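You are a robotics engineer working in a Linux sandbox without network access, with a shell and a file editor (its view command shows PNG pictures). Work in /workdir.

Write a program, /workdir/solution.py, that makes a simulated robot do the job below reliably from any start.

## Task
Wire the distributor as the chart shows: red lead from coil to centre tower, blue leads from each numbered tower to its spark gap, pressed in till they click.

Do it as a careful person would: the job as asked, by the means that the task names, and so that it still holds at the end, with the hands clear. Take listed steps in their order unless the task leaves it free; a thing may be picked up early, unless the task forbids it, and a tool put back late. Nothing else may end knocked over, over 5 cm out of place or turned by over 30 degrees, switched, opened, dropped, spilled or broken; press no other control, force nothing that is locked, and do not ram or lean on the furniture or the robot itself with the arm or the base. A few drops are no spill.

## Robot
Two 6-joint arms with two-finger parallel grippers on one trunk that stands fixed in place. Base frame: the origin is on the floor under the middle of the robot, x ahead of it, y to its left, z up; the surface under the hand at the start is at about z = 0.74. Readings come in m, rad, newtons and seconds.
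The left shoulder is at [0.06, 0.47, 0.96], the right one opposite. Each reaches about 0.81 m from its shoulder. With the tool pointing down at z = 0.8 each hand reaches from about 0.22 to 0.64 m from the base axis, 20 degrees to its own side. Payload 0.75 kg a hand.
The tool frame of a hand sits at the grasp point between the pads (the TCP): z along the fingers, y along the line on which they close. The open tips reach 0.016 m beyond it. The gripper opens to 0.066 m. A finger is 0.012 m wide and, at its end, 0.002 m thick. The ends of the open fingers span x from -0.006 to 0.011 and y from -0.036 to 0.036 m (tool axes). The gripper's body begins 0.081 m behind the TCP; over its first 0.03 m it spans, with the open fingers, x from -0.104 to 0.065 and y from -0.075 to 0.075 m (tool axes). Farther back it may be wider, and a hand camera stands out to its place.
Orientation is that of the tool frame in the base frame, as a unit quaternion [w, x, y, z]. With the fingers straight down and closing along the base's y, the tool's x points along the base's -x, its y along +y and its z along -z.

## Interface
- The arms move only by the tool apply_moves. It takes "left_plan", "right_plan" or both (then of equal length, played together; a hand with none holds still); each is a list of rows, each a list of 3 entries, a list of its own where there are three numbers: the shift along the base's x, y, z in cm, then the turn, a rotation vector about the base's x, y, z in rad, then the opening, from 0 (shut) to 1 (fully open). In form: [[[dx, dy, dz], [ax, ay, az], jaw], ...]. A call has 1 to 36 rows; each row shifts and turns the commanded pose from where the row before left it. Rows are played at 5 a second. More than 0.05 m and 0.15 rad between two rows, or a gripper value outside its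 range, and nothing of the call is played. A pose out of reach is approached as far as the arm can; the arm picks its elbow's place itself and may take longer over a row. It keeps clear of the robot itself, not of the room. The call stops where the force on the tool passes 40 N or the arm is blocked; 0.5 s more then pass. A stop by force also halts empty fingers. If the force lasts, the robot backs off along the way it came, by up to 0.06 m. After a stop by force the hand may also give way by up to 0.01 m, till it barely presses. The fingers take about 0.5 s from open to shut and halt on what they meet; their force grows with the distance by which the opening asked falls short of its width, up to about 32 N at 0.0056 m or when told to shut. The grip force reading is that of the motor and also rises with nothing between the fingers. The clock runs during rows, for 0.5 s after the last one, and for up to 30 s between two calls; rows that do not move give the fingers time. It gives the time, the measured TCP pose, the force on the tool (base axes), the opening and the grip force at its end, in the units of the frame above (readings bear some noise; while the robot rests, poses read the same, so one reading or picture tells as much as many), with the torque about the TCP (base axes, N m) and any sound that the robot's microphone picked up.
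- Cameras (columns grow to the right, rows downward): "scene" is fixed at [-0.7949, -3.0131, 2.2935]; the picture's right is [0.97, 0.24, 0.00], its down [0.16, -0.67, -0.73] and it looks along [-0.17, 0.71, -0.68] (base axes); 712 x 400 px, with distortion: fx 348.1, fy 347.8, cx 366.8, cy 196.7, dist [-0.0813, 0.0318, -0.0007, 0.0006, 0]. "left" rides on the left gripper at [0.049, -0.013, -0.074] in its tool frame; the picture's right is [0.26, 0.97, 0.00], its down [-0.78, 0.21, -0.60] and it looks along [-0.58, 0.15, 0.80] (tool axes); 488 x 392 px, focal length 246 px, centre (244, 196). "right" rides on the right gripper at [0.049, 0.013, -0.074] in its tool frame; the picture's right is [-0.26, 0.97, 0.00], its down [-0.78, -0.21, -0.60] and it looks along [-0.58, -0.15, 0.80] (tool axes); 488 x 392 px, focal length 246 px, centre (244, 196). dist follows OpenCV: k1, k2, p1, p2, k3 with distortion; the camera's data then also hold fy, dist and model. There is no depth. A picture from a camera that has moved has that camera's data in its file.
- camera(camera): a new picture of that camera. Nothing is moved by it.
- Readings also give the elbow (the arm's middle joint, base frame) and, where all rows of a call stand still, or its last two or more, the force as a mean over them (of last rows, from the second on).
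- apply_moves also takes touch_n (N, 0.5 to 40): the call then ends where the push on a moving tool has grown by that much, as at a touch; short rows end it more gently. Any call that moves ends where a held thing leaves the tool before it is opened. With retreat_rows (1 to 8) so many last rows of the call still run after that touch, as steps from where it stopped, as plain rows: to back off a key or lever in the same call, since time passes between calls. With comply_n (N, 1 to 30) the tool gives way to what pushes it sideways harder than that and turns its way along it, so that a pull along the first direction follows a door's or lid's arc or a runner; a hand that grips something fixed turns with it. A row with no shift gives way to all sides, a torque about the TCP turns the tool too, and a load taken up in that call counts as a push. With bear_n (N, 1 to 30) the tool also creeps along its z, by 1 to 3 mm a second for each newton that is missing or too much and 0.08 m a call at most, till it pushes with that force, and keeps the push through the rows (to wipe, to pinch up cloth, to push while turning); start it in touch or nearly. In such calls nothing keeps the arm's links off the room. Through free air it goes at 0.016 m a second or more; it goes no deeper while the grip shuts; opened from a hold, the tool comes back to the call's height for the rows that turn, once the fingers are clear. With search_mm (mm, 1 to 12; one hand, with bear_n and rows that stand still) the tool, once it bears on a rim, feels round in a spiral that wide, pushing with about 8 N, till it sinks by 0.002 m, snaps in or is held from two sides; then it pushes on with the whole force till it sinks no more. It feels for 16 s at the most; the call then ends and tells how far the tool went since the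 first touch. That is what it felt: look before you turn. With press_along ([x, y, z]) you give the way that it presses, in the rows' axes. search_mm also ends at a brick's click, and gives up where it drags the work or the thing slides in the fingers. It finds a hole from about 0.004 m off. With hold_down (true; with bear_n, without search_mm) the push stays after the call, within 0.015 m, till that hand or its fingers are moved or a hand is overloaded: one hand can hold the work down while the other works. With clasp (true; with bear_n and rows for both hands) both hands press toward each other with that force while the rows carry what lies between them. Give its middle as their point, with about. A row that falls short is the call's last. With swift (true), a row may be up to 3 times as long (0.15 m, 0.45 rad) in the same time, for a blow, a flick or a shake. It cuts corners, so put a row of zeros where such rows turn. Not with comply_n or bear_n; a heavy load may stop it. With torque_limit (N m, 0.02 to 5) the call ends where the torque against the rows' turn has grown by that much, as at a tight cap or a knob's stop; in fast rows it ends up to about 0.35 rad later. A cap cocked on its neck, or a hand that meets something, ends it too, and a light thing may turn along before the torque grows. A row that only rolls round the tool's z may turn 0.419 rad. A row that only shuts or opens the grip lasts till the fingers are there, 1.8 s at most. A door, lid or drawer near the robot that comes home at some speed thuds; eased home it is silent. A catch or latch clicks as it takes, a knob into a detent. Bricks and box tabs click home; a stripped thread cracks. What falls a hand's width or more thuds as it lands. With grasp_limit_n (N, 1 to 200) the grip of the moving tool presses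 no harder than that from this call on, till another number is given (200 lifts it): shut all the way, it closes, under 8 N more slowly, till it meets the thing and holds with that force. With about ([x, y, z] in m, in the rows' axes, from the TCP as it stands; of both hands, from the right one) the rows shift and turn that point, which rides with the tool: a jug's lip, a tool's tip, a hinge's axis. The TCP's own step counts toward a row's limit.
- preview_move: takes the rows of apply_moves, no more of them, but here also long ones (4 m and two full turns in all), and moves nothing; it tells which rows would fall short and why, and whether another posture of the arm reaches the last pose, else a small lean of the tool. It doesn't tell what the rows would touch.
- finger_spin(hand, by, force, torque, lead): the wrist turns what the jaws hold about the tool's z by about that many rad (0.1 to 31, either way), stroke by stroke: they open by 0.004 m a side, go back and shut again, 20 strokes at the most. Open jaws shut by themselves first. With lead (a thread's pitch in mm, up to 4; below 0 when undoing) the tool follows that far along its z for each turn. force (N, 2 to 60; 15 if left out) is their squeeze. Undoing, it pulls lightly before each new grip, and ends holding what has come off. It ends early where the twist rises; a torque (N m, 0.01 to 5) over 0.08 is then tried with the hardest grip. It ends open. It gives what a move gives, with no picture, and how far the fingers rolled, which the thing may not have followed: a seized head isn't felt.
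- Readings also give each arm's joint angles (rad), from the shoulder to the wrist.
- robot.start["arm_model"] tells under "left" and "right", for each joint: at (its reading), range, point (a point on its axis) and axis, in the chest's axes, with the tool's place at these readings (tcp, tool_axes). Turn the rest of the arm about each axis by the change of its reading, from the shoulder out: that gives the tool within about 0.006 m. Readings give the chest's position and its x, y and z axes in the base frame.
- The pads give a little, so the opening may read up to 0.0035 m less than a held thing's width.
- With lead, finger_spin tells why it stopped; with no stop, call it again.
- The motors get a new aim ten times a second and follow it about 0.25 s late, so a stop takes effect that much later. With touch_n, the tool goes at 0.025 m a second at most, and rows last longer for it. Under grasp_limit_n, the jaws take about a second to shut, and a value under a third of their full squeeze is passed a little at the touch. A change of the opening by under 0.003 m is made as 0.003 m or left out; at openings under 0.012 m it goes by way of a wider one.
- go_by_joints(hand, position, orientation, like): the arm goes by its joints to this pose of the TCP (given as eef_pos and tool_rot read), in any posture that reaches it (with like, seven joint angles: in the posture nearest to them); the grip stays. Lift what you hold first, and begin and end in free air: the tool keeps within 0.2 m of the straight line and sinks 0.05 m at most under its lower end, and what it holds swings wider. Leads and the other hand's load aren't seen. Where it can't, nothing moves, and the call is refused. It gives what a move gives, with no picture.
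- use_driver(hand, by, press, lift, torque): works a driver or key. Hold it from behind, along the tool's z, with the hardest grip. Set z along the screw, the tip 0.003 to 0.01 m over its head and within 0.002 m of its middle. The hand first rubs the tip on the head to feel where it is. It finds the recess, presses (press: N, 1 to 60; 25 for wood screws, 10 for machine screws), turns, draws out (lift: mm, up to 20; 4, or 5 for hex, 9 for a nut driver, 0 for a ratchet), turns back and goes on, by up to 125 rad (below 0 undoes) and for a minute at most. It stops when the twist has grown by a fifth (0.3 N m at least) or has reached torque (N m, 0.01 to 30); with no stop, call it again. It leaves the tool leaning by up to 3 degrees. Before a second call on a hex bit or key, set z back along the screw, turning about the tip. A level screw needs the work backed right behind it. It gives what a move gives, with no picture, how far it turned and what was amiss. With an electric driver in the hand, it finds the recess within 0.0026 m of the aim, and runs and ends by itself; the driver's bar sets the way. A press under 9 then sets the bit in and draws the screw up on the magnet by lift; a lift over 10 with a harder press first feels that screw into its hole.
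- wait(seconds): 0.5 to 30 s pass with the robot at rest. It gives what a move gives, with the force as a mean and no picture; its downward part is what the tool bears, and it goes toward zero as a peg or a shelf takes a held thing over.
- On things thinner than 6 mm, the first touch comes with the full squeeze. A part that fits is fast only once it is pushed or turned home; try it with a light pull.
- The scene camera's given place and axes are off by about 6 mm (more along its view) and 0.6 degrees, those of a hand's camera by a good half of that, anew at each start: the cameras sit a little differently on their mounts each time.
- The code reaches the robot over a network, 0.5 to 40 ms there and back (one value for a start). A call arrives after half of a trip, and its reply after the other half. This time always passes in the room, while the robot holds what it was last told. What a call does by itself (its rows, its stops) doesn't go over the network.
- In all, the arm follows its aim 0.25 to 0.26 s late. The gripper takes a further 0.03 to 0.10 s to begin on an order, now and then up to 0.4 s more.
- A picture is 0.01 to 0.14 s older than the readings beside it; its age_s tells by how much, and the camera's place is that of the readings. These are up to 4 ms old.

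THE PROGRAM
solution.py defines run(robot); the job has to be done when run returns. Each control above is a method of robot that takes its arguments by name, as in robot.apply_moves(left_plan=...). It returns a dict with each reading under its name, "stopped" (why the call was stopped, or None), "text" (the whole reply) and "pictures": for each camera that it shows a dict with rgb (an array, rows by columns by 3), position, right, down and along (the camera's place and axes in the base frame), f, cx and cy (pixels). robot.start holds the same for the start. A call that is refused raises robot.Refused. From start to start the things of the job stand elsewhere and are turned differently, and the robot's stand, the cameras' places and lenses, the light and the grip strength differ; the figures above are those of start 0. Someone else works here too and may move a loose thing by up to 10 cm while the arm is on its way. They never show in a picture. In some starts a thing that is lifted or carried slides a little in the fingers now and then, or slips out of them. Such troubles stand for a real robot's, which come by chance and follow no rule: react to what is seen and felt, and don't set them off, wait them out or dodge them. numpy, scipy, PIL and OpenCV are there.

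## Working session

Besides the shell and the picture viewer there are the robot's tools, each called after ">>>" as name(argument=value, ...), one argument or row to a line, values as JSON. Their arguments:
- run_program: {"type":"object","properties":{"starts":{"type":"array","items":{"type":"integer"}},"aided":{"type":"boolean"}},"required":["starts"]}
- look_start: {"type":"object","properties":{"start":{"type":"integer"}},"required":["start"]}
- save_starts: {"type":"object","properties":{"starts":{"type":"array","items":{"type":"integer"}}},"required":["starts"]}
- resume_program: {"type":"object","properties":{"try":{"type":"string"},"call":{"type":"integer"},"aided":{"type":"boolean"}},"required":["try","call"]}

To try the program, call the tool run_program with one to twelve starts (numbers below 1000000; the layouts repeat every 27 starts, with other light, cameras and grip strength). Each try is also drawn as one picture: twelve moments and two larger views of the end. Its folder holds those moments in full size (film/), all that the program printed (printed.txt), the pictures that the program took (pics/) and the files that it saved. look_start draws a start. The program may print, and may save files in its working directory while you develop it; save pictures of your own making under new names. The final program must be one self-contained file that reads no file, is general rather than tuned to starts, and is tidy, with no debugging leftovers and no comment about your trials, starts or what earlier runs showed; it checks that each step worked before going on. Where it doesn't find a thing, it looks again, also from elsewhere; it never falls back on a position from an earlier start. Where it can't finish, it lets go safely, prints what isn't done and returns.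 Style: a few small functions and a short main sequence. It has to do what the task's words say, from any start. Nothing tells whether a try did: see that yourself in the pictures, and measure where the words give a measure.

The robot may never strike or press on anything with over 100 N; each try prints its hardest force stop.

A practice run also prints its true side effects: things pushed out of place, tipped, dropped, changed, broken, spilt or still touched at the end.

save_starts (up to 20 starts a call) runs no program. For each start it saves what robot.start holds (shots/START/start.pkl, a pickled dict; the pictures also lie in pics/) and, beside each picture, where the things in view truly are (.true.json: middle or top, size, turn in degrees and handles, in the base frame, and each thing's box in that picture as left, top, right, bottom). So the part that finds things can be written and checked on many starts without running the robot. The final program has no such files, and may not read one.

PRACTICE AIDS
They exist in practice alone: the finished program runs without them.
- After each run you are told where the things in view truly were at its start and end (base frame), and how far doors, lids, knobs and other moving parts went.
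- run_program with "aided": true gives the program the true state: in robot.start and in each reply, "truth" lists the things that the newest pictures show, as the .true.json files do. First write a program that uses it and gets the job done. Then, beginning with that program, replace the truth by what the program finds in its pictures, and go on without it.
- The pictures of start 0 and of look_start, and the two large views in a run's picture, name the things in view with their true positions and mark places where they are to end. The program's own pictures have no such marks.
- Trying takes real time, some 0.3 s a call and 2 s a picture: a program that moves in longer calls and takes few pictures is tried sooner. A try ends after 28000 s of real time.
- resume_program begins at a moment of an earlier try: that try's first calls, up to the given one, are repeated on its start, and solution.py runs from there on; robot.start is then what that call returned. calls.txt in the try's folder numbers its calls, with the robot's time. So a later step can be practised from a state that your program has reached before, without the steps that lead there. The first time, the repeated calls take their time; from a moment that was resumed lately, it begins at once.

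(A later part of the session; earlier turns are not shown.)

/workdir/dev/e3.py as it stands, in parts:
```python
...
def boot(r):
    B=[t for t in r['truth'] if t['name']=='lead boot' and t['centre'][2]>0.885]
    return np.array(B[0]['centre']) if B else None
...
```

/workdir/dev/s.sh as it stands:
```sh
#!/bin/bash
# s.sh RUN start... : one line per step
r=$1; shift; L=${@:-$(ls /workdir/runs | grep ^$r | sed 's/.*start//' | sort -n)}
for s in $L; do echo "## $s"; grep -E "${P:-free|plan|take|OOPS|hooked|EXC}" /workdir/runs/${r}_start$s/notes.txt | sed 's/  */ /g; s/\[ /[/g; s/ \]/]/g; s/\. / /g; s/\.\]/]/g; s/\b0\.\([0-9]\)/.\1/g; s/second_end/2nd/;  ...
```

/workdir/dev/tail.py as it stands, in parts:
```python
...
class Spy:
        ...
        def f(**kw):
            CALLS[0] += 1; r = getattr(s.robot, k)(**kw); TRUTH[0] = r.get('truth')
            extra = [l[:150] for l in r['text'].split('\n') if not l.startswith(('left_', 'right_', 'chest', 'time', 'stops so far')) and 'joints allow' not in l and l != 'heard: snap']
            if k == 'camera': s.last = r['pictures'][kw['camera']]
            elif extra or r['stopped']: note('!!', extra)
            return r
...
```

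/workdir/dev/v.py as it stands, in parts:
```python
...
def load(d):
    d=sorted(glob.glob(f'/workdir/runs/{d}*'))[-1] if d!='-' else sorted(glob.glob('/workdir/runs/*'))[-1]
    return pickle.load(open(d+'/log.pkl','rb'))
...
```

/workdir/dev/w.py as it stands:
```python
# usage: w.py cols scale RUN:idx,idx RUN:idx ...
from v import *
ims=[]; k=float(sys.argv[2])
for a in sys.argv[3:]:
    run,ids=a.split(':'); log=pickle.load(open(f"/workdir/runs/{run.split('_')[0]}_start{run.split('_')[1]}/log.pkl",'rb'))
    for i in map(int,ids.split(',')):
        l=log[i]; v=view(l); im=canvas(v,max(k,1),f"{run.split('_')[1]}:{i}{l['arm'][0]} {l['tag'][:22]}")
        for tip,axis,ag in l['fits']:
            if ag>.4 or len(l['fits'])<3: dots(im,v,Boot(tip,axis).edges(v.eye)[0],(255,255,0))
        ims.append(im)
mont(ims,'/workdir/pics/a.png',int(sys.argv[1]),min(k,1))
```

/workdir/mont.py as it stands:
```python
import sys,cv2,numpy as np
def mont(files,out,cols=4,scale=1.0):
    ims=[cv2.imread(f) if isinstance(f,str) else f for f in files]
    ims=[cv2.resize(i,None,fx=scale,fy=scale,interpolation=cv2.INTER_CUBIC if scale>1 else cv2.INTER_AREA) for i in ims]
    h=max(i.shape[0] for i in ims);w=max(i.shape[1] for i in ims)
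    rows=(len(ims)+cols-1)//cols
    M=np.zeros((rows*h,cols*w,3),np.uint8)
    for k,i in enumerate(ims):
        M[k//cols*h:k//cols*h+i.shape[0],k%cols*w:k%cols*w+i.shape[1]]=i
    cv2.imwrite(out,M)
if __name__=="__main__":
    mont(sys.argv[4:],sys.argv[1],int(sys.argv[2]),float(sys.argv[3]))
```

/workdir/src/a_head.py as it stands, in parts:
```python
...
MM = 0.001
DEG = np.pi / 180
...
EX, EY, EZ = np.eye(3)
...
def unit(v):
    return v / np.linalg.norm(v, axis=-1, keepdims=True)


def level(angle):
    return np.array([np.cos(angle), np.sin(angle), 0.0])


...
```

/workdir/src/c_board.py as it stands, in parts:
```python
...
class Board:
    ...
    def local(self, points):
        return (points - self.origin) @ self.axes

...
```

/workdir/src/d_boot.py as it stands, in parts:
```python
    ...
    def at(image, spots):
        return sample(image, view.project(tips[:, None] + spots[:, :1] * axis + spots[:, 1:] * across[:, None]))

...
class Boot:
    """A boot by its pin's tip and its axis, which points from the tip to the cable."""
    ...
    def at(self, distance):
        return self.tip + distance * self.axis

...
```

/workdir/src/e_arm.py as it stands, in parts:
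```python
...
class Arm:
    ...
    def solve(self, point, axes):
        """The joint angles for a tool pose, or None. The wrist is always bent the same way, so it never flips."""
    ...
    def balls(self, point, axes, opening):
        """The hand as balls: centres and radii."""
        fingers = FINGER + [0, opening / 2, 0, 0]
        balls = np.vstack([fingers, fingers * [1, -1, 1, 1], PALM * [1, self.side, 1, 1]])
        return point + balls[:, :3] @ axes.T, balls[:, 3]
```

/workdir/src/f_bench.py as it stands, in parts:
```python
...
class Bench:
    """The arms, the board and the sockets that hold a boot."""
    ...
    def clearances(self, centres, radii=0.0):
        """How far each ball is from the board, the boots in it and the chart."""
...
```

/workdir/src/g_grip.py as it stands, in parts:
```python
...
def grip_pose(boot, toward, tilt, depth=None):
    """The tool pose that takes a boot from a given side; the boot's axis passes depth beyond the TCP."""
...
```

```bash
cd /workdir && cat dev/t_plan2.py dev/lib.py dev/ed.py; sed -n 1,40p dev/v.py
```

```text
from lib import *
class R:
    start={f'{n}_{k}':v for n in('left','right') for k,v in (('width',.066),('joint angles',[0,0,0,1,0,1,0]),('contact_force',[0,0,0]),('wrist_torque',[0,0,0]))}
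up=Boot(np.zeros(3),EZ)
def show(b,a,lead,free):
    c,e,B=plan(b,a,lead,free); b.plugged+=(e.socket,); other=[n for n in lead.sockets if n!=e.socket][0]; on=onward_costs(b,b.arms,other); g=loose_grip(b,B,on); b.plugged=b.plugged[:-1]; o=on[g.arm,g.tilt]
    return f'{c:4.1f} {e.socket[:7]:7} h{e.heading/DEG:4.0f} e{e.cost:.1f} B{(b.board.local(B.at(.027))/MM).round().astype(int)} {g.arm.name[0]}{bearing(g.toward)/DEG:4.0f} t{g.tilt/DEG:.0f} {g.cost-o[0]:.1f} then {o[1]/DEG:4.0f} {o[0]:.1f}'
if __name__=='__main__':
  for x,y in ((.38,-.07),(.43,.08),(.48,.14)):
    b=Bench(R); b.board=Board(x,y,0)
    for lead in LEADS:
        b.lead=lead; a=b.busy=getattr(b,lead.hand); pose=grip_pose(up,EX,38*DEG,.011); a.held=in_tool(up,*pose); t=time.time()
        row=[show(b,a,lead,usual_free_boot(a.held,lead._replace(side=side))) for side in (lead.side,-lead.side)]
        print(' | '.join(row),f'{(time.time()-t)/2:.0f}s'); b.plugged+=lead.sockets
import os,sys,pickle,time,glob,json; sys.path[:0]=['/workdir/dev','/workdir']
exec(''.join(open(f).read() for f in sorted(glob.glob('/workdir/src/[a-y]_*.py'))))
from mont import mont
np.set_printoptions(precision=3,suppress=True,linewidth=170)
def canvas(v,k=1,tag=''):
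    im=cv2.resize(np.ascontiguousarray((v.rgb*255).astype(np.uint8)[::-1,::-1,::-1]),None,fx=k,fy=k,interpolation=cv2.INTER_CUBIC)
    cv2.putText(im,tag,(3,16),0,0.55,(0,255,255),2); return im
def pix(im,v,P):
    k=im.shape[1]/488; return [(int((487.5-u)*k),int((391.5-w)*k)) for u,w in np.clip(v.project(np.atleast_2d(P)),-2000,2000)]
def dots(im,v,P,c=(0,255,0)):
    for u,w in pix(im,v,P):
        if im.shape[1]>600: cv2.circle(im,(u,w),1,c,-1)
        elif 0<=u<im.shape[1] and 0<=w<im.shape[0]: im[w,u]=c
note=lambda *a:None
def mark(im,v,b,text=''):
    a,c=pix(im,v,[b.tip,b.at(.054)]); cv2.line(im,a,c,(0,255,0) if b.colour=='blue' else (255,0,255),1); cv2.circle(im,a,3,(0,255,255)); cv2.putText(im,text,(a[0]-10,a[1]+14),0,0.4,(0,0,255))
def sub(f, a, b):
    f = '/workdir/' + f; s = open(f).read(); assert s.count(a) == 1, (f, a, s.count(a)); open(f, 'w').write(s.replace(a, b))
def between(f, a, b, new):
    f = '/workdir/' + f; s = open(f).read(); i = s.index(a); j = s.index(b, i) if b else len(s); open(f, 'w').write(s[:i] + new + s[j:])
A, B, C, D, E, F, G, H, I = ['src/' + n + '.py' for n in 'a_head b_view c_board d_boot e_arm f_bench g_grip h_plug i_main'.split()]
# usage: v.py RUN idx[,idx|a-b...] cols scale
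from lib import *
def load(d):
    d=sorted(glob.glob(f'/workdir/runs/{d}*'))[-1] if d!='-' else sorted(glob.glob('/workdir/runs/*'))[-1]
    return pickle.load(open(d+'/log.pkl','rb'))
def view(l,fitted=True):
    A=l['axes' if fitted else 'axes0']
    return View(dict(rgb=cv2.imdecode(l['jpg'],1),f=l['f'],cx=244,cy=196,position=l['eye' if fitted else 'eye0'],right=A[:,0],down=A[:,1],along=A[:,2]))
if __name__=='__main__':
    log=load(sys.argv[1]); ids=[]
    for a in sys.argv[2].split(','): ids+=list(range(int(a.split('-')[0]),min(int(a.split('-')[-1])+1,len(log))))
    k=float(sys.argv[4]) if len(sys.argv)>4 else 1; ims=[]
    for i in ids:
        l=log[i]; v=view(l); im=canvas(v,max(k,1),f"{i}{l['arm'][0]} {l['tag']}")
        if l['board'] and not np.allclose(l['eye'],l['eye0']): dots(im,v,Board(*l['board']).edges(v)[0])
        for tip,axis,ag in l['fits']:
            if ag>.4 or len(l['fits'])<3:
                dots(im,v,Boot(tip,axis).edges(v.eye)[0],(255,255,0)); u,w=pix(im,v,tip)[0]; cv2.putText(im,f'{ag*100:.0f}',(u+6,w+10),0,.45,(0,0,255),1)
        ims.append(im)
    mont(ims,'/workdir/pics/a.png',int(sys.argv[3]),min(k,1))
```

```bash
cd /workdir && ls runs/028_start17; sed -n 350,354p runs/028_start17/calls.txt | cut -c1-600; cat > dev/t_hit.py <<'E'
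from t_plan2 import *
from v import view
def hit(run,i,h,tz,tilt=38):
    log=pickle.load(open(f'/workdir/runs/{run}/log.pkl','rb')); l=log[i]; b=Bench(R); b.board=Board(*l['board']); a=getattr(b,l['arm']); a.errors=l['errors']; b.plugged=('coil','centre tower','gap 1','tower 1','tower 2')
    tip,axis,_=max(l['fits'],key=lambda f:f[2]); boot=Boot(tip,axis)
    p,ax=grip_pose(boot,unit(level(h*DEG)+tz*EZ),tilt*DEG); c,r=a.balls(p,ax,.028); cl=b.clearances(c,r)
    print(run,i,'q',a.solve(p,ax),'boot',(b.board.local(boot.at(.027))/MM).round())
    for k in np.argsort(cl)[:6]: print('  ',((c[k]-p)@ax/MM).round(),round(r[k]/MM),(b.board.local(c[k])/MM).round(),round(cl[k]/MM))
hit('028_start17',91,119,-.05); hit('028_start13',100,107,-.07); hit('028_start1',101,114,.07)
E
cd dev && python t_hit.py
```

```text
calls.txt
film
film.png
log.pkl
notes.txt
pics
printed.txt
solution.py
states.pkl
350 656.3 s apply_moves
351 656.4 s camera
352 659.4 s apply_moves
353 663.2 s apply_moves
354 663.2 s camera
028_start17 91 q [ 0.723  0.794  1.381  1.063  0.912 -2.123] boot [-44.  18.  74.]
   [  9. -64. -89.] 13 [ 37. -26. 150.] 0
   [  9. -46. -89.] 13 [ 21. -35. 146.] 2
   [-0. 15. 13.] 2 [-59.  15.  72.] 3
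   [ 16.  20. -25.] 6 [-47. -23.  85.] 3
   [ 23. -23. -49.] 10 [ -2. -24. 105.] 4
   [ 13.  18. -13.] 5 [-50. -12.  80.] 4
028_start13 100 q [ 0.887  0.773  1.443  1.145  0.613 -1.96 ] boot [-35.  24.  66.]
   [ 19.  22. -36.] 8 [-46. -26.  83.] 2
   [ -9. -64. -89.] 13 [ 28. -22. 157.] 2
   [-0. 15. 13.] 2 [-51.  23.  64.] 2
   [  9. -64. -89.] 13 [ 34. -33. 144.] 2
   [ -9. -46. -89.] 13 [ 11. -28. 153.] 3
   [ 16.  20. -25.] 6 [-47. -16.  78.] 4
028_start1 101 q [ 0.675  0.782  1.477  1.286  0.889 -2.303] boot [-33.   8.  77.]
   [ 16. -20. -25.] 6 [ -4. -19.  92.] 7
   [ 19. -21. -36.] 8 [  1. -29.  96.] 7
   [ 13.  19. -13.] 5 [-42. -22.  79.] 8
   [ 13. -18. -13.] 5 [-9. -8. 87.] 8
   [ 23. -23. -49.] 10 [  6. -40. 101.] 8
   [  0. -23. -52.] 10 [ -3. -32. 121.] 10
```

```bash
cd /workdir && cat dev/z.py; python dev/w.py 2 1.6 028_17:92 028_13:101 028_1:102 028_17:88
```

```text
# usage: z.py RUN idx,idx x0 y0 x1 y1 k cols   (coordinates in the upright picture)
from v import *
log=load(sys.argv[1]); x0,y0,x1,y1,k=map(int,sys.argv[3:8]); ims=[]
for i in map(int,sys.argv[2].split(',')):
    im=canvas(view(log[i]),k)[y0*k:y1*k,x0*k:x1*k].copy(); cv2.putText(im,str(i),(3,16),0,.55,(0,255,255),2); ims.append(im)
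mont(ims,'/workdir/pics/a.png',int(sys.argv[8]),1)
```

View /workdir/pics/a.png

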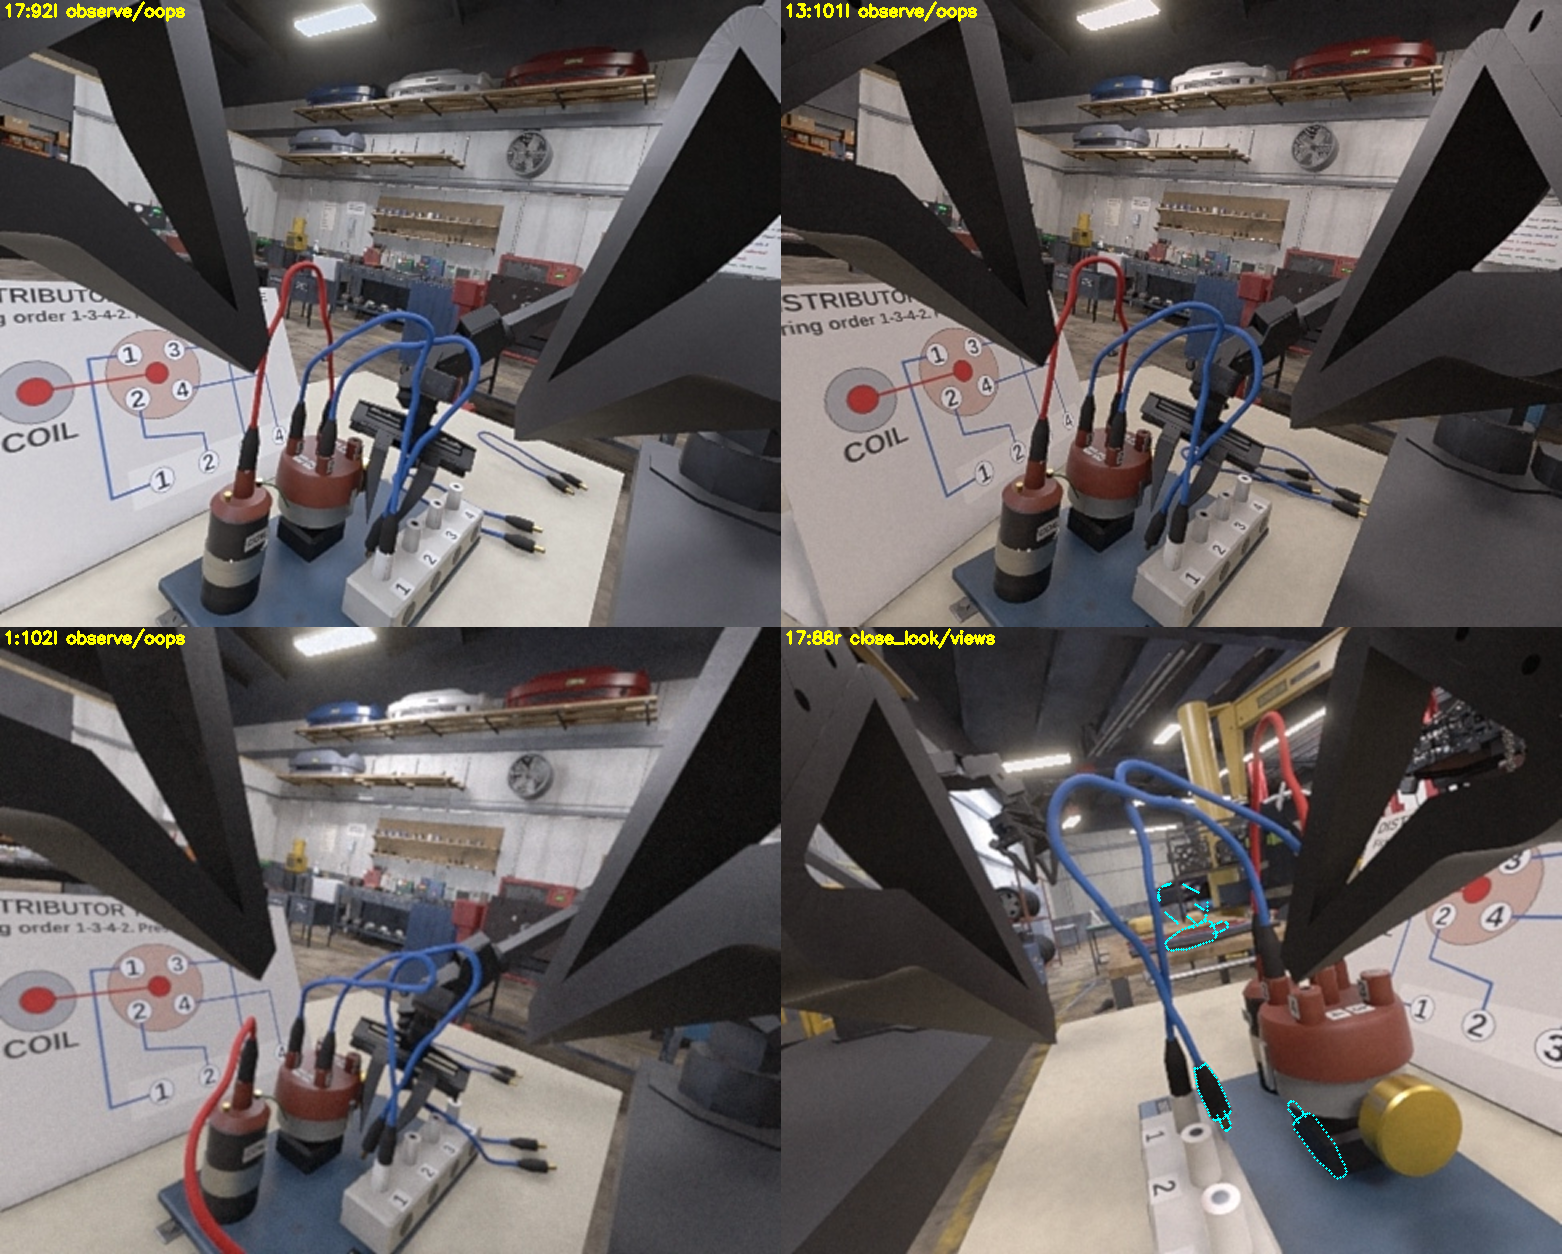

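```bash
cd /workdir/dev && python t_plan2.py; cd ..; dev/s.sh 028 1 6 8 10 | cut -c1-125
```

```text
 1.9 coil    h -30 e0.0 B[ 23  74 127] l -43 t38 1.3 then    0 0.1 |  3.9 centre  h   0 e0.0 B[ 48  63 150] l -91 t38 0.3 then -105 0.0 2s
 6.4 gap 1   h -35 e0.0 B[-27  80  43] l -25 t30 0.3 then  -35 4.0 | 10.6 gap 1   h   5 e0.0 B[-58 -35 107] l -13 t30 0.7 then  -35 4.0 1s
10.1 tower 2 h  70 e1.7 B[-35  59  74] r -31 t38 2.6 then   90 0.0 | 13.7 gap 2   h  45 e1.9 B[-19 -70  43] r 113 t38 2.8 then  -10 5.4 2s
 2.5 gap 3   h  80 e0.1 B[ -1 -89  43] r  89 t38 0.1 then   95 0.6 | 11.2 gap 3   h  35 e0.2 B[-100  -26   79] r  52 t38 1.2 then   95 0.6 2s
 3.5 gap 4   h 110 e0.1 B[  -4 -109   43] r 102 t38 0.1 then  100 1.6 | 11.6 tower 4 h 115 e2.7 B[-33 -38  74] r 114 t30 3.9 then   90 1.0 2s
 1.2 coil    h -50 e0.1 B[ 10  86 127] l  11 t38 0.2 then   10 0.1 |  3.8 centre  h   5 e0.0 B[ 44  63 150] l -98 t38 0.3 then -105 0.0 2s
 8.7 gap 1   h -65 e0.0 B[-6 55 43] l -60 t30 0.9 then  -30 6.0 | 12.5 gap 1   h   5 e0.0 B[-58 -35 107] l -13 t30 0.6 then  -30 6.0 1s
 9.9 tower 2 h  65 e1.7 B[-33  64  74] l -19 t38 1.4 then   10 2.2 | 13.4 gap 2   h  45 e1.4 B[-19 -70  43] r 107 t38 1.7 then   75 6.8 3s
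 2.5 gap 3   h  80 e0.1 B[ -1 -89  43] r  84 t38 0.0 then   85 0.7 | 10.8 gap 3   h  40 e0.5 B[-104  -30   79] r  53 t38 0.8 then   85 0.7 2s
 3.5 gap 4   h 110 e0.1 B[  -4 -109   43] r 102 t38 0.1 then  100 1.6 | 13.0 gap 4   h   0 e0.3 B[-64 -68 151] r  46 t38 4.4 then  100 1.6 3s
 1.0 coil    h -45 e0.0 B[ 13  82 127] l  11 t38 0.2 then   10 0.1 |  3.8 centre  h   5 e0.0 B[ 44  63 150] l -98 t38 0.3 then -105 0.0 1s
 7.4 gap 1   h -60 e0.0 B[-9 60 43] l -55 t30 0.3 then  -45 5.6 | 12.4 gap 1   h   5 e0.0 B[-58 -35 107] l -13 t30 0.8 then  -45 5.6 1s
11.9 gap 2   h  75 e0.2 B[-125   -9   27] l  42 t38 1.5 then  -55 3.6 | 16.0 gap 2   h  80 e0.1 B[ -1 -36  43] l  36 t38 8.8 then  -55 3.6 2s
 8.4 gap 3   h  80 e0.1 B[ -1 -89  43] r  89 t30 0.5 then   60 6.1 | 16.0 gap 3   h  35 e0.2 B[-100  -26   79] r  47 t30 0.5 then   60 6.1 1s
 9.9 gap 4   h 115 e0.1 B[  -6 -104   43] r  96 t22 0.3 then   85 8.0 | 14.5 gap 4   h  70 e0.6 B[-123 -109   27] l  36 t38 0.8 then   -5 8.7 2s
## 1
p24 free [-3 -41 -36] [-.07 -.22 .97]
p24 plan coil -59 $2.53 [11 99 122] [-.22 -.05 .97]
p29 OOPS there is no boot between the fingers 1st/plug/push_home/pin_offset/measure_held
p38 take l [17 90 127] [-.17 -.1 .98] $.40 h -66 -.02 30 28
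p42 OOPS the left arm stop row 6 1st/fetch/clear_board/put_down/travel/go/move/follow/command
p46 OOPS the boot is not where it was expected 1st/fetch/pick_up/refind
p51 OOPS the boot is not where it was expected 1st/fetch/pick_up/refind
p62 free [-24 42 -46] [-.09 -.29 .95]
p62 plan gap 1 -39 $3.84 [-55 76 46] [-.25 -.17 .95]
p72 take l [-72 67 49] [-.23 -.19 .96] $4.20 h -89 -.19 38 28
p82 hooked .02 [11.1 -10.1 -6.9] [-.26 .23 -.83]
p82 hooked .00 [1.3 -2.7 .1] [.14 -.01 -.06]
p82 hooked .00 [4.1 -2.3 -3.5] [-.13 .02 -.29]
p82 hooked .00 [7 -2.4 .6] [.02 .15 -.52]
p82 hooked .00 [10.9 -7.3 -3.6] [-.23 .19 -.65]
p82 hooked .00 [15.7 -9.9 -4.7] [-.22 .15 -.84]
p82 hooked .00 [2.6 -2.3 -.9] [-.03 -.01 -.2]
p82 hooked .00 [5.6 -1.3 -2.2] [0 .12 -.2]
p82 hooked .00 [5.5 -1.6 -2.1] [.04 .05 -.15]
p82 hooked .00 [2.4 -2.1 -.1] [.09 .02 -.09]
p82 hooked .00 [.3 0 .3] [.06 .06 -.08]
p82 hooked .00 [3.9 -1.2 -1.1] [.09 .01 -.11]
p82 hooked .00 [1.5 -.3 -.6] [.01 -.04 -.08]
p82 hooked .00 [1.9 -1.1 -.4] [.05 0 -.09]
p82 hooked .00 [2.5 -.9 .1] [.08 .03 -.05]
p82 hooked .00 [2.9 .3 .5] [.06 .02 -.01]
p82 hooked .00 [3 -.3 0] [.07 -.03 .08]
p82 hooked .00 [3.1 .4 -.3] [.05 -.03 .11]
p82 hooked .00 [2.9 -.7 -.6] [.02 .03 .11]
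p82 hooked .00 [1.6 1.9 .6] [-.04 0 .01]
p82 hooked .00 [2.8 .3 -.9] [.01 0 .05]
p82 OOPS a lead has hooked the hand 2nd/withdraw
p83 hooked .04 [16.8 -2.7 -4] [-.08 .18 -.2]
p83 hooked .01 [0 -1 .5] [.04 .01 .05]
p92 free [-14 61 -93] [-.12 .22 .97]
p92 plan tower 2 106 $8.02 [-30 8 62] [-.18 -.17 .97]
p98 take r [-33 6 76] [-.19 -.16 .97] $.99 h 114 .07 38 28
p101 OOPS something is in the right hand's way 2nd/take_loose/go
p104 take r [-33 6 76] [-.19 -.16 .97] $5.89 h 114 .07 38 28
p122 free [-1 -64 -79] [-.01 -.16 .99]
p122 plan gap 3 81 $2.16 [-1 -90 45] [.16 -.03 .99]
p147 OOPS the free boot for the tower 3 can't be found 2nd
p162 OOPS the free boot for the tower 3 can't be found 2nd
p177 OOPS the free boot for the tower 3 can't be found 2nd
p192 OOPS the free boot for the tower 3 can't be found 2nd
p204 free [-47 52 -135] [.24 .09 .97]
p204 plan tower 4 116 $5.89 [-3 -75 40] [-.18 .18 .97]
p210 take r [-6 -89 40] [-.2 .14 .97] $.96 h 112 -.20 38 28
p213 OOPS there is no room for the fingers at the loose boot 2nd/take_loose
p216 take r [-25 -86 40] [-.12 .24 .96] $12.00 h 131 -.26 38 22
p220 OOPS there is no boot between the fingers 2nd/take_loose/shut_on/measure_held
p223 take r [-9 -53 39] [.11 .24 .96] $8.22 h 83 -.26 30 22
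p250 OOPS the boot sits badly in the fingers 1st/fetch/pick_up/shut_on
p266 free unseen
p266 plan coil -74 $9.99 [-0 105 127] [-.19 -.05 .98]
p267 OOPS something is in the left hand's way 1st/plug/go
p272 OOPS the boot is not where it was expected 1st/fetch/pick_up/refind
p277 OOPS the boot is not where it was expected 1st/fetch/pick_up/refind
p293 OOPS the free boot for the tower 3 can't be found 2nd
p300 EXC RuntimeError('budget') (wire 2nd find_free_end find_loose locate views close_look look) 1639
## 6
p18 free [-4 -43 -34] [-.04 -.2 .98]
p18 plan coil -55 $1.63 [11 97 124] [-.18 -.09 .98]
p25 take l [14 93 127] [-.19 -.11 .98] $.27 h 11 .20 38 28
p45 free [2 56 -75] [.01 .17 .98]
p45 plan gap 1 -30 $7.11 [-34 75 41] [.1 .14 .98]
p52 take l [-47 87 38] [.11 .17 .98] $5.24 h -72 .13 30 28
p73 free [28 -56 -154] [.35 -.08 .93]
p73 plan gap 2 0 $14.24 [-35 -81 78] [.35 -.08 .93]
p84 take l [-125 -67 98] [.74 -.41 .53] $5.68 h 14 -.76 30 28
p104 free [-7 -68 -88] [-.02 -.21 .98]
p104 plan gap 3 85 $3.42 [4 -91 44] [.2 -.04 .98]
p113 take r [-4 -91 40] [.19 -.03 .98] $.65 h 95 .05 38 28
p138 OOPS no blue lead can be taken 1st/fetch
p158 OOPS no blue lead can be taken 1st/fetch
p169 take r [-45 12 78] [.09 -.4 .91] $30.36 h -2 -.11 30 22
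p171 OOPS something is in the right hand's way 1st/fetch/clear_board/take_loose/travel/go
p187 OOPS no blue lead can be taken 1st/fetch
p211 OOPS no blue lead can be taken 1st/fetch
p222 take r [-41 11 76] [.23 -.39 .89] $31.93 h 0 -.25 22 22
p224 OOPS something is in the right hand's way 1st/fetch/clear_board/take_loose/travel/go
p225 hooked 0 [-6 -3.2 8] [.29 -.07 .17]
p240 OOPS no blue lead can be taken 1st/fetch
p250 take r [-0 -30 38] [.17 -.04 .98] $35.25 h 83 .02 22 22
p253 OOPS there is no room for the fingers at the loose boot 1st/fetch/clear_board/take_loose
## 8
p17 free [1 72 -45] [-.01 -.06 1]
p17 plan coil -105 $4.16 [118 98 113] [-.06 .03 1]
p30 take l [122 99 102] [.01 .02 1] $2.66 h -73 .02 38 28
p49 free [-9 69 -83] [-.04 .19 .98]
p49 plan gap 1 -65 $7.30 [-5 65 41] [.16 .12 .98]
p58 take l [-13 64 39] [.21 .06 .98] $6.07 h -60 -.05 30 28
p76 free [-12 60 -84] [-.06 .22 .97]
p76 plan gap 2 75 $13.29 [-125 -21 28] [-.23 -0 .97]
p90 take l [-123 0 29] [-.16 .04 .99] $5.03 h 30 .12 38 28
p114 free [-6 -72 -91] [-.05 -.27 .96]
p114 plan gap 3 80 $8.79 [6 -96 41] [.26 -.1 .96]
p130 take r [-1 -82 35] [.15 -.11 .98] $6.28 h 89 .11 30 28
p173 OOPS the right arm did not get through its move (fell short) 2nd/plug/push_home/lean/move/follow/command
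p194 OOPS the free boot for the tower 3 can't be found 2nd
p209 OOPS the free boot for the tower 3 can't be found 2nd
p224 OOPS the free boot for the tower 3 can't be found 2nd
p239 free [5 -34 1] [-.13 .56 .82]
p239 plan gap 4 110 $15.51 [-33 -115 93] [-.48 -.31 .82]
p253 take r [-53 -141 65] [-.59 .07 .81] $11.11 h 124 -.43 30 28
p300 EXC RuntimeError('budget') (wire 2nd find_free_end find_loose locate views close_look look) 1639
## 10
p20 free [1 65 -67] [-.01 .02 1]
p20 plan coil -95 $4.25 [113 111 91] [.02 .01 1]
p30 take l [116 111 90] [.07 .03 1] $1.83 h -73 .00 38 28
p54 free [5 -24 -4] [.12 .14 .98]
p54 plan gap 1 -15 $18.88 [-65 3 88] [.15 .11 .98]
p54 OOPS the lead hangs awkwardly from this boot 1st
p63 free [6 16 -18] [.01 .09 1]
p63 plan gap 1 -15 $28.18 [-54 42 78] [.03 .09 1]
p72 take l [-57 11 85] [.04 .13 .99] $13.41 h 83 -.14 38 28
p87 OOPS the boot did not snap into the tower 1 2nd/plug/push_home
p88 hooked .04 [10.8 -9.6 1.9] [-.07 -.16 -.14]
p102 take l [72 38 159] [-.04 .03 1] $14.36 h -19 .05 30 22
p105 OOPS the left arm stop row 11 2nd/take_loose/go/move/follow/command
p119 take l [72 38 159] [.07 -0 1] $15.35 h -43 -.05 30 22
p123 OOPS the left arm stop row 4 2nd/plug/travel/follow/command
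p134 free [1 68 -84] [-.02 .23 .97]
p134 plan gap 2 80 $12.78 [-131 -12 28] [-.23 .02 .97]
p162 take l [-128 -40 28] [-.17 -.17 .97] $22.48 h -54 -.04 38 28
p180 free [-3 -63 -81] [-.03 -.22 .97]
p180 plan gap 3 85 $3.94 [-2 -86 43] [.22 -.05 .97]
p187 take r [-3 -87 40] [.18 -.06 .98] $2.25 h 89 .06 30 28
p208 free [0 53 -55] [-.02 .24 .97]
p208 plan gap 4 30 $7.59 [-90 -85 77] [-.14 .2 .97]
p215 take r [-108 -100 63] [-.07 .09 .99] $3.21 h 47 -.02 30 28
p243 take l [57 43 169] [.78 -.34 .52] $14.56 h -65 -.77 30 28
p247 OOPS there is no boot between the fingers 2nd/take_loose/shut_on/measure_held
p261 take l [62 42 164] [.71 -.23 .67] $12.49 h -83 -.43 30 28
p265 OOPS there is no boot between the fingers 2nd/take_loose/shut_on/measure_held
p280 take l [62 41 165] [.72 -.28 .63] $15.46 h -28 -.77 30 22
p285 OOPS the boot in the fingers can't be made out 2nd/plug/measure_held
p300 EXC RuntimeError('budget') (wire 2nd find_free_end find_loose find_loose locate views close_look look) 1639
```

```bash
cd /workdir && grep -E " p(8[4-9]|9[0-9]|10[0-5]) " runs/028_start18/notes.txt | cut -c1-150 | head -24; python dev/w.py 4 0.8 028_18:85,86,87,88,89,90,91,92,93,96,101,102
```

```text
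c308 p84   off [ 0.4  0.5 -1.6] [ 0.7 -0.5] 139 0.56
c315 p84   press 6/8 10/4 13/6 17/3 18/8* 19/5*
c316 p85   off [ -0.4  -0.4 -14.2] [1.5 0.2] 133 0.58
c321 p85 ===== 2 5 551.90
c324 p86 seen () pairs ()
c326 p87 seen ((0.83 0.53)) pairs ()
c328 p88 seen () pairs ()
c330 p89 seen () pairs ()
c332 p90 seen ((1.04 0.52)) pairs ()
c332 p90   way 3 -3.33
c335 p91 seen () pairs ()
c337 p92 seen ((1.06 0.52)) pairs ()
c339 p93 seen () pairs ()
c341 p94 seen () pairs ()
c344 p95 seen () pairs ()
c346 p96 seen ((0.83 0.35)) pairs ()
c348 p97 seen ((0.71 0.38)) pairs (-5.88)
c350 p98 seen ((0.74 0.29)) pairs (-1.34 -2.11 -5.88)
c352 p99 seen () pairs (-1.34 -2.11 -5.88)
c355 p100 seen ((0.72 0.50)) pairs (-1.34 -2.11 -4.75)
c358 p101 seen () pairs ()
c360 p102 seen () pairs ()
c362 p103 seen () pairs ()
c364 p104 seen () pairs ()
```

View /workdir/pics/a.png

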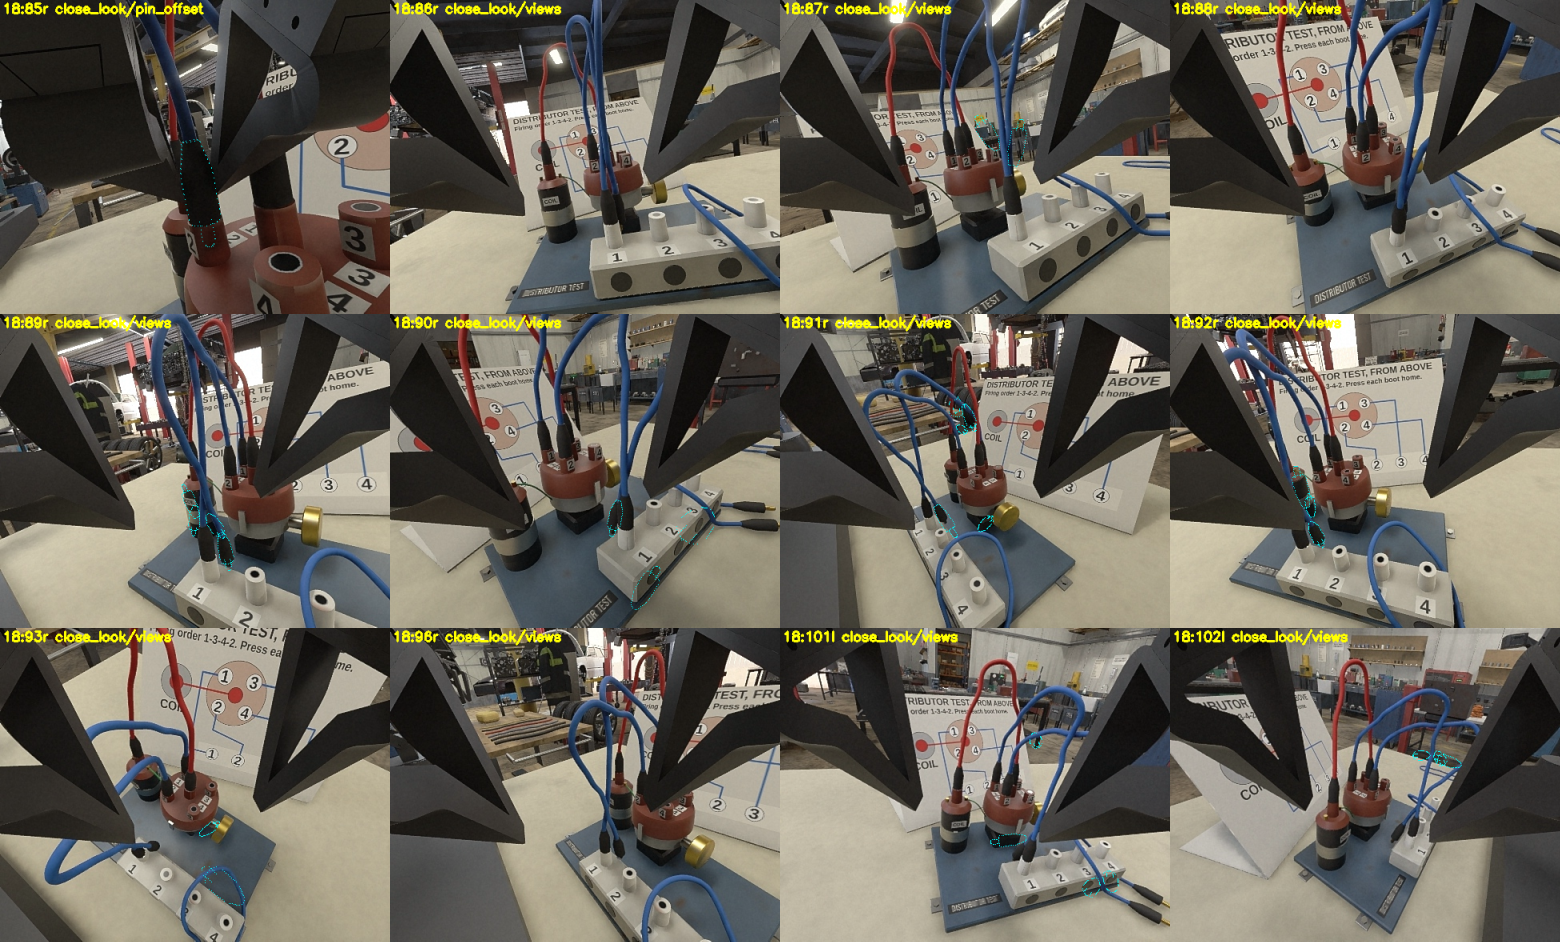

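```bash
cd /workdir && cat > dev/n.sh <<'E'
#!/bin/bash
# n.sh RUN START p0 p1 : notes between two pictures
awk -v a=$3 -v b=$4 '{p=substr($2,2)+0} p>=a && p<=b' /workdir/runs/$1_start$2/notes.txt | sed 's/  */ /g; s/\[ /[/g; s/ \]/]/g; s/\. / /g; s/\.\]/]/g; s/\b0\.\([0-9]\)/.\1/g' | cut -c1-${W:-140}
E
chmod +x dev/n.sh; dev/n.sh 028 8 134 173 | cut -d' ' -f2- | paste -sd'|' | cut -c1-2600; echo; dev/n.sh 028 7 64 68; python dev/w.py 4 0.8 028_7:30,38,61,65,66,67,68 028_10:54,63,72,77,80
```

```text
p134 held [-.7 -3.7 5.3] [-.871 -.013 -.492] 14.50|p134 way 2 -1.35|p134 slack [1 16 4 8 4 6] [3 27 6 -6 1 -6]|p135 entry tower 3 cost 5.10 h 60 w 117|p135 force [-5.4 -6.1 0]|p136 off [-5.6 1.3 3.5] [.8 .6] 62 .71|p137 off [7.9 -1.2 5.9] [-.5 -.6] 28 .72|p138 off [-6 3.9 1.7] [-0 1.1] 48 .74|p139 off [-1.1 2.3 3.9] [.1 .8] 48 .72|p140 off [-3.2 -2.6 4.7] [.8 .7] 64 .70|p141 off [3.2 3.1 7.3] [-.5 .1] 29 .76|p142 off [.8 -.6 -.4] [.9 .1] 42 .72|p142 lowered|p143 off [-.2 -2.1 .5] [1 .5] 47 .70|p144 off [1.8 2 -.1] [.1 .3] 50 .75|p145 off [.9 -1 -.1] [.6 .6] 40 .69|p146 off [.9 -1.1 .1] [.6 .4] 42 .69|p147 off [1.1 -.8 .2] [.7 .5] 45 .70|p148 off [.3 -1.3 .1] [.9 1] 47 .68|p149 off [1.7 3 -.7] [.6 .5] 45 .73|p150 off [-5.6 -5.2 -.6] [1.9 1.6] 70 .81|p151 off [2.8 4 -.8] [.5 .5] 40 .76|p152 off [2.8 3.8 .4] [.4 .5] 42 .74|p153 off [4.7 .8 3.9] [.5 .2] 27 .71|p154 off [-1 .2 2] [.9 1.2] 37 .73|p155 off [-2.9 -.6 3.3] [1.2 .6] 56 .70|p156 off [2.7 3.3 3.6] [.4 .1] 36 .76|p157 off [-.5 -.8 1.7] [1 .6] 37 .66|p157 lowered|p158 off [.3 -1.9 .1] [1 1] 40 .65|p159 off [7.9 -6.1 2.5] [1.6 .8] 36 .68|p160 off [7.7 -6.4 2.5] [1.9 1.1] 39 .70|p161 off [.3 .2 1.3] [-.7 .7] 43 .72|p162 off [-3.3 -3.7 0] [-.2 -0] 110 .75|p163 off [-.6 -2.1 .2] [-.3 .2] 36 .72|p164 off [-3.4 -6.3 1.1] [.6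 .1] 107 .69|p165 off [.3 -1.3 5.8] [-1 -1] 49 .76|p166 off [3.3 2.6 3.6] [-1.1 -1.5] 45 .75|p166 lowered|p167 off [3.2 3.2 -1.1] [-1.1 -1.1] 48 .72|p168 off [-1.8 -3.2 -2.4] [-1 -1.6] 54 .60|p169 off [-1.4 -2.1 -2.6] [-.8 -2.2] 62 .60|p170 off [2.4 2.3 -1] [-1.7 -2.4] 47 .70|p171 off [1.9 -.6 -3.2] [-1.5 -2.7] 45 .73|p171 !! (right hand out of reach, approached as far as the arm can: row 2 (row 2: joint 2 at its end (1 is at the shoulder); short by .|p171 press 4/14 8/5 22/3 27/3 31/7|p172 off [-2.1 -3.7 -6.7] [.2 -.7] 40 .46|p172 !! (right hand out of reach, approached as far as the arm can: row 2 (row 2: joint 2 at its end (1 is at the shoulder); short by .|p172 press|p173 off [-2.6 -2.4 -6.3] [.6 -1.9] 38 .41|p173 !! (right hand out of reach, approached as far as the arm can: row 1 (row 1: joint 2 at its end (1 is at the shoulder); short by .|p173 OOPS the right arm did not get through its move (fell short) second_end/plug/push_home/lean/move/follow/command

c234 p64 refound [-46 86 40] [.08 .17 .98] .66
c237 p65 held [-.6 -0 8.3] [-.874 .012 -.486] 15.30
c241 p65 slack [4 10 8 6 4 3] [-3 15 6 -14 1 13]
c242 p66 entry tower 1 cost 4.51 h -29 w -29
c246 p66 force [-2.4 3.1 7.7]
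c247 p67 OOPS the tower 1 can't be made out second_end/plug/push_home/enter/hover/pin_offset
c249 p68 observed
c252 p68 way 12 -10.36
c261 p68 ===== 1 3 502.70
c262 p68 !! (left hand out of reach, approached as far as the arm can: row 12 (row 12: the arm would meet the robot's body; short by .008 m 
c262 p68 OOPS the left arm did not get through its move (fell short) second_end/find_free_end/find_loose/locate/views/aim_at/travel/follow/c
c268 p68 ===== 1 3 514.00
c269 p68 !! (left hand out of reach, approached as far as the arm can: row 12 (row 12: the arm would meet the robot's body; short by .008 m 
c269 p68 OOPS the left arm did not get through its move (fell short) second_end/find_free_end/find_loose/locate/views/aim_at/travel/follow/c
c275 p68 ===== 1 3 525.30
c276 p68 !! (left hand out of reach, approached as far as the arm can: row 12 (row 12: the arm would meet the robot's body; short by .007 m 
c276 p68 OOPS the left arm did not get through its move (fell short) second_end/find_free_end/find_loose/locate/views/aim_at/travel/follow/c
c282 p68 ===== 2 3 538.30
```

View /workdir/pics/a.png

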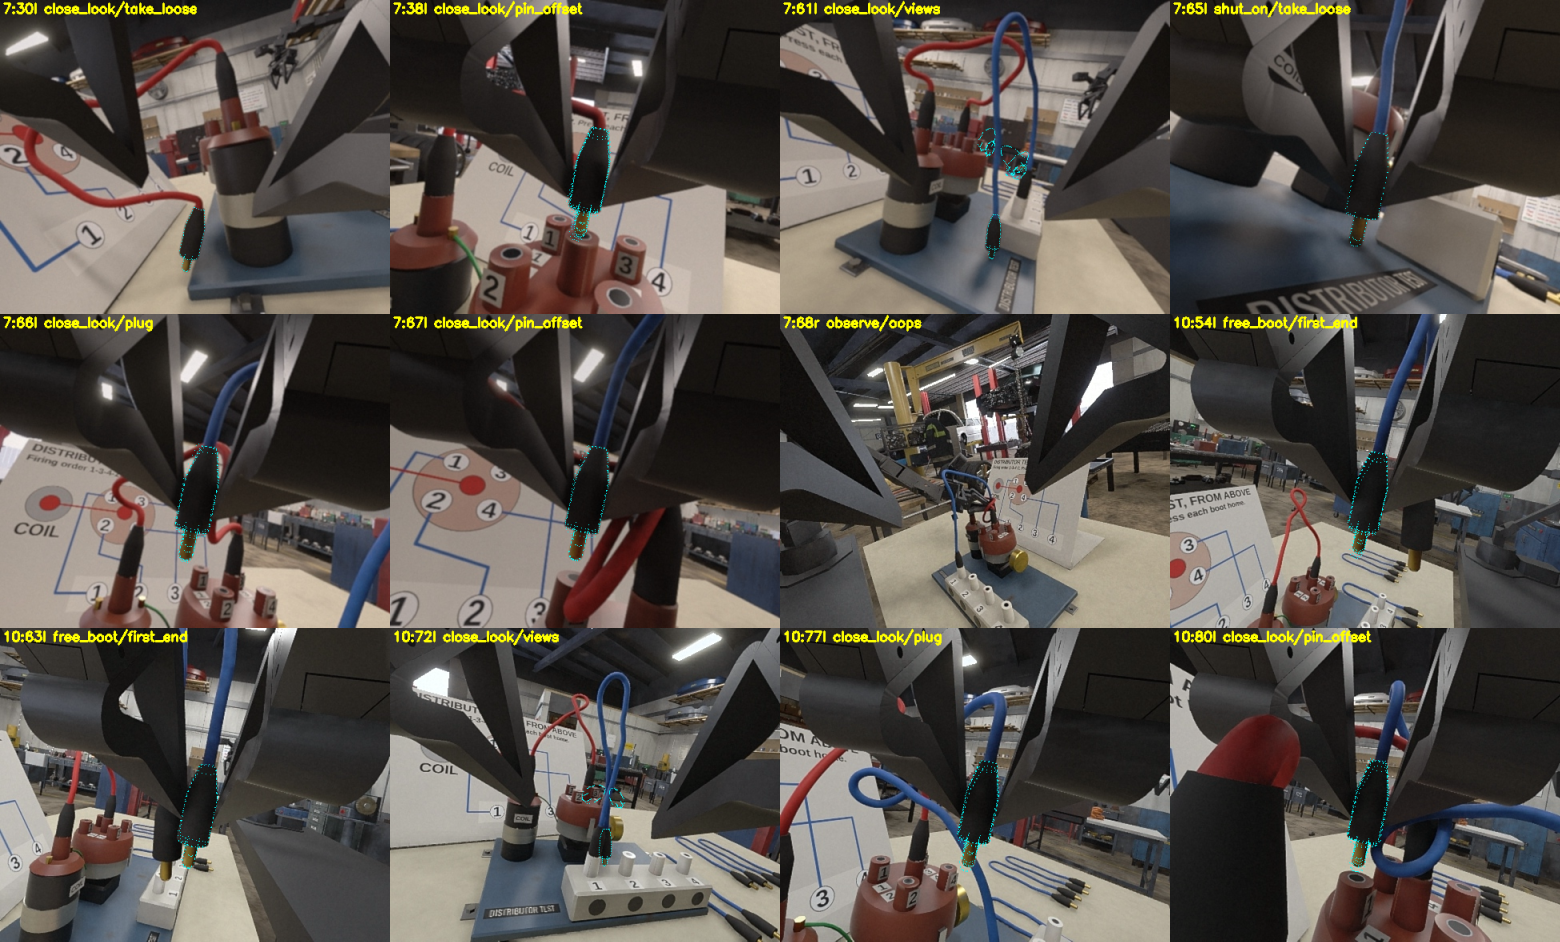

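```bash
cd /workdir && dev/n.sh 028 1 24 42 | cut -d' ' -f2- | paste -sd'|' | cut -c1-1500; echo; W=400 dev/n.sh 028 6 64 73; python dev/w.py 4 0.8 028_1:28,29,30,127,128,130 028_6:66,67,70,71,72,74
```

```text
p24 free [-3 -41 -36] [-.07 -.22 .97]|p24 plan coil -59 cost 2.53 [11 99 122] [-.22 -.05 .97]|p24 slack [3 10 9 8 5 2] [5 15 4 7 6 -0]|p25 entry coil cost .00 h -59 w -59|p25 force [-2.7 1 .3]|p26 off [-1.1 2.3 9.1] [.5 .1] 147 .76|p27 off [.7 -.1 3.9] [.7 .1] 140 .76|p27 lowered|p28 off [.5 -.4 -4.8] [1.3 .1] 154 .78|p28 !! (stopped in row 3 (left hand): the force on the tool passed its limit at 60 N (the readings are from after the stop); the comman|p28 press 2/4 3/3 6/4 10/3 13/2 18/2 20/4 21/4 24/5 28/1 28/3 30/6 32/4 28/7|p29 OOPS there is no boot between the fingers first_end/plug/push_home/pin_offset/measure_held|p30 observed|p30 ===== 0 0 224.80|p34 seen ((1.57 .83) (.92 .56) (.85 .54)) pairs ()|p35 seen ((.94 .64) (.60 .55)) pairs (1.97 -4.82 -4.87)|p36 seen () pairs (1.97 -4.82 -4.87)|p37 seen ((2.04 .87)) pairs ()|p38 seen ((1.64 .76) (1.00 .59)) pairs (3.62 -3.74)|p38 take l [17 90 127] [-.17 -.1 .98] cost .40 h -66 -.02 30 28|p39 refound [18 89 127] [-.18 -.07 .98] .83|p40 refound [18 88 127] [-.17 -.07 .98] .77|p41 refound [18 88 127] [-.19 -.07 .98] .88|p42 held [4.9 .8 6.7] [-.871 -.015 -.491] 15.60|p42 !! (stopped in row 6 (left hand): the arm was blocked; the commanded pose is now the measured one)|p42 OOPS the left arm did not get through its move (stopped in row 6 first_end/fetch/clear_board/put_down/travel/go/move/follow/command|p42 !! (stopped in row 5 (left hand): the arm was blocked; the commanded pose is now the measured one)|p42 !! (heard: thud)|p42 

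c257 p66 ((blue [.27 -.12] -21 .02 -1 -1 .88) (blue [.254 -.153] -24 .00 1 -1 .88) (blue [.331 -.377] -8 .00 -1 1 .17) (blue [.326 -.419] -8 .00 1 1 .17) (blue [.263 -.265] 13 .00 1 -4 2.52) (blue [.256 -.203] -2 .19 -1 -4 2.52))
c257 p66 chosen blue [.254 -.153 .747] 38
c266 p69 held [-.3 -3 12.4] [-.79 .01 -.613] 15.50
c273 p70 seen ((1.67 .80)) pairs ()
c275 p71 seen () pairs ()
c278 p72 seen ((2.10 .93) (1.02 .61) (1.82 .91)) pairs (2.39 -7.09 -20.96)
c280 p73 free [28 -56 -154] [.35 -.08 .93]
c280 p73 plan gap 2 0 cost 14.24 [-35 -81 78] [.35 -.08 .93]
c283 p73 slack [4 9 7 3 4 2] [-3 20 7 6 -5 3]
```

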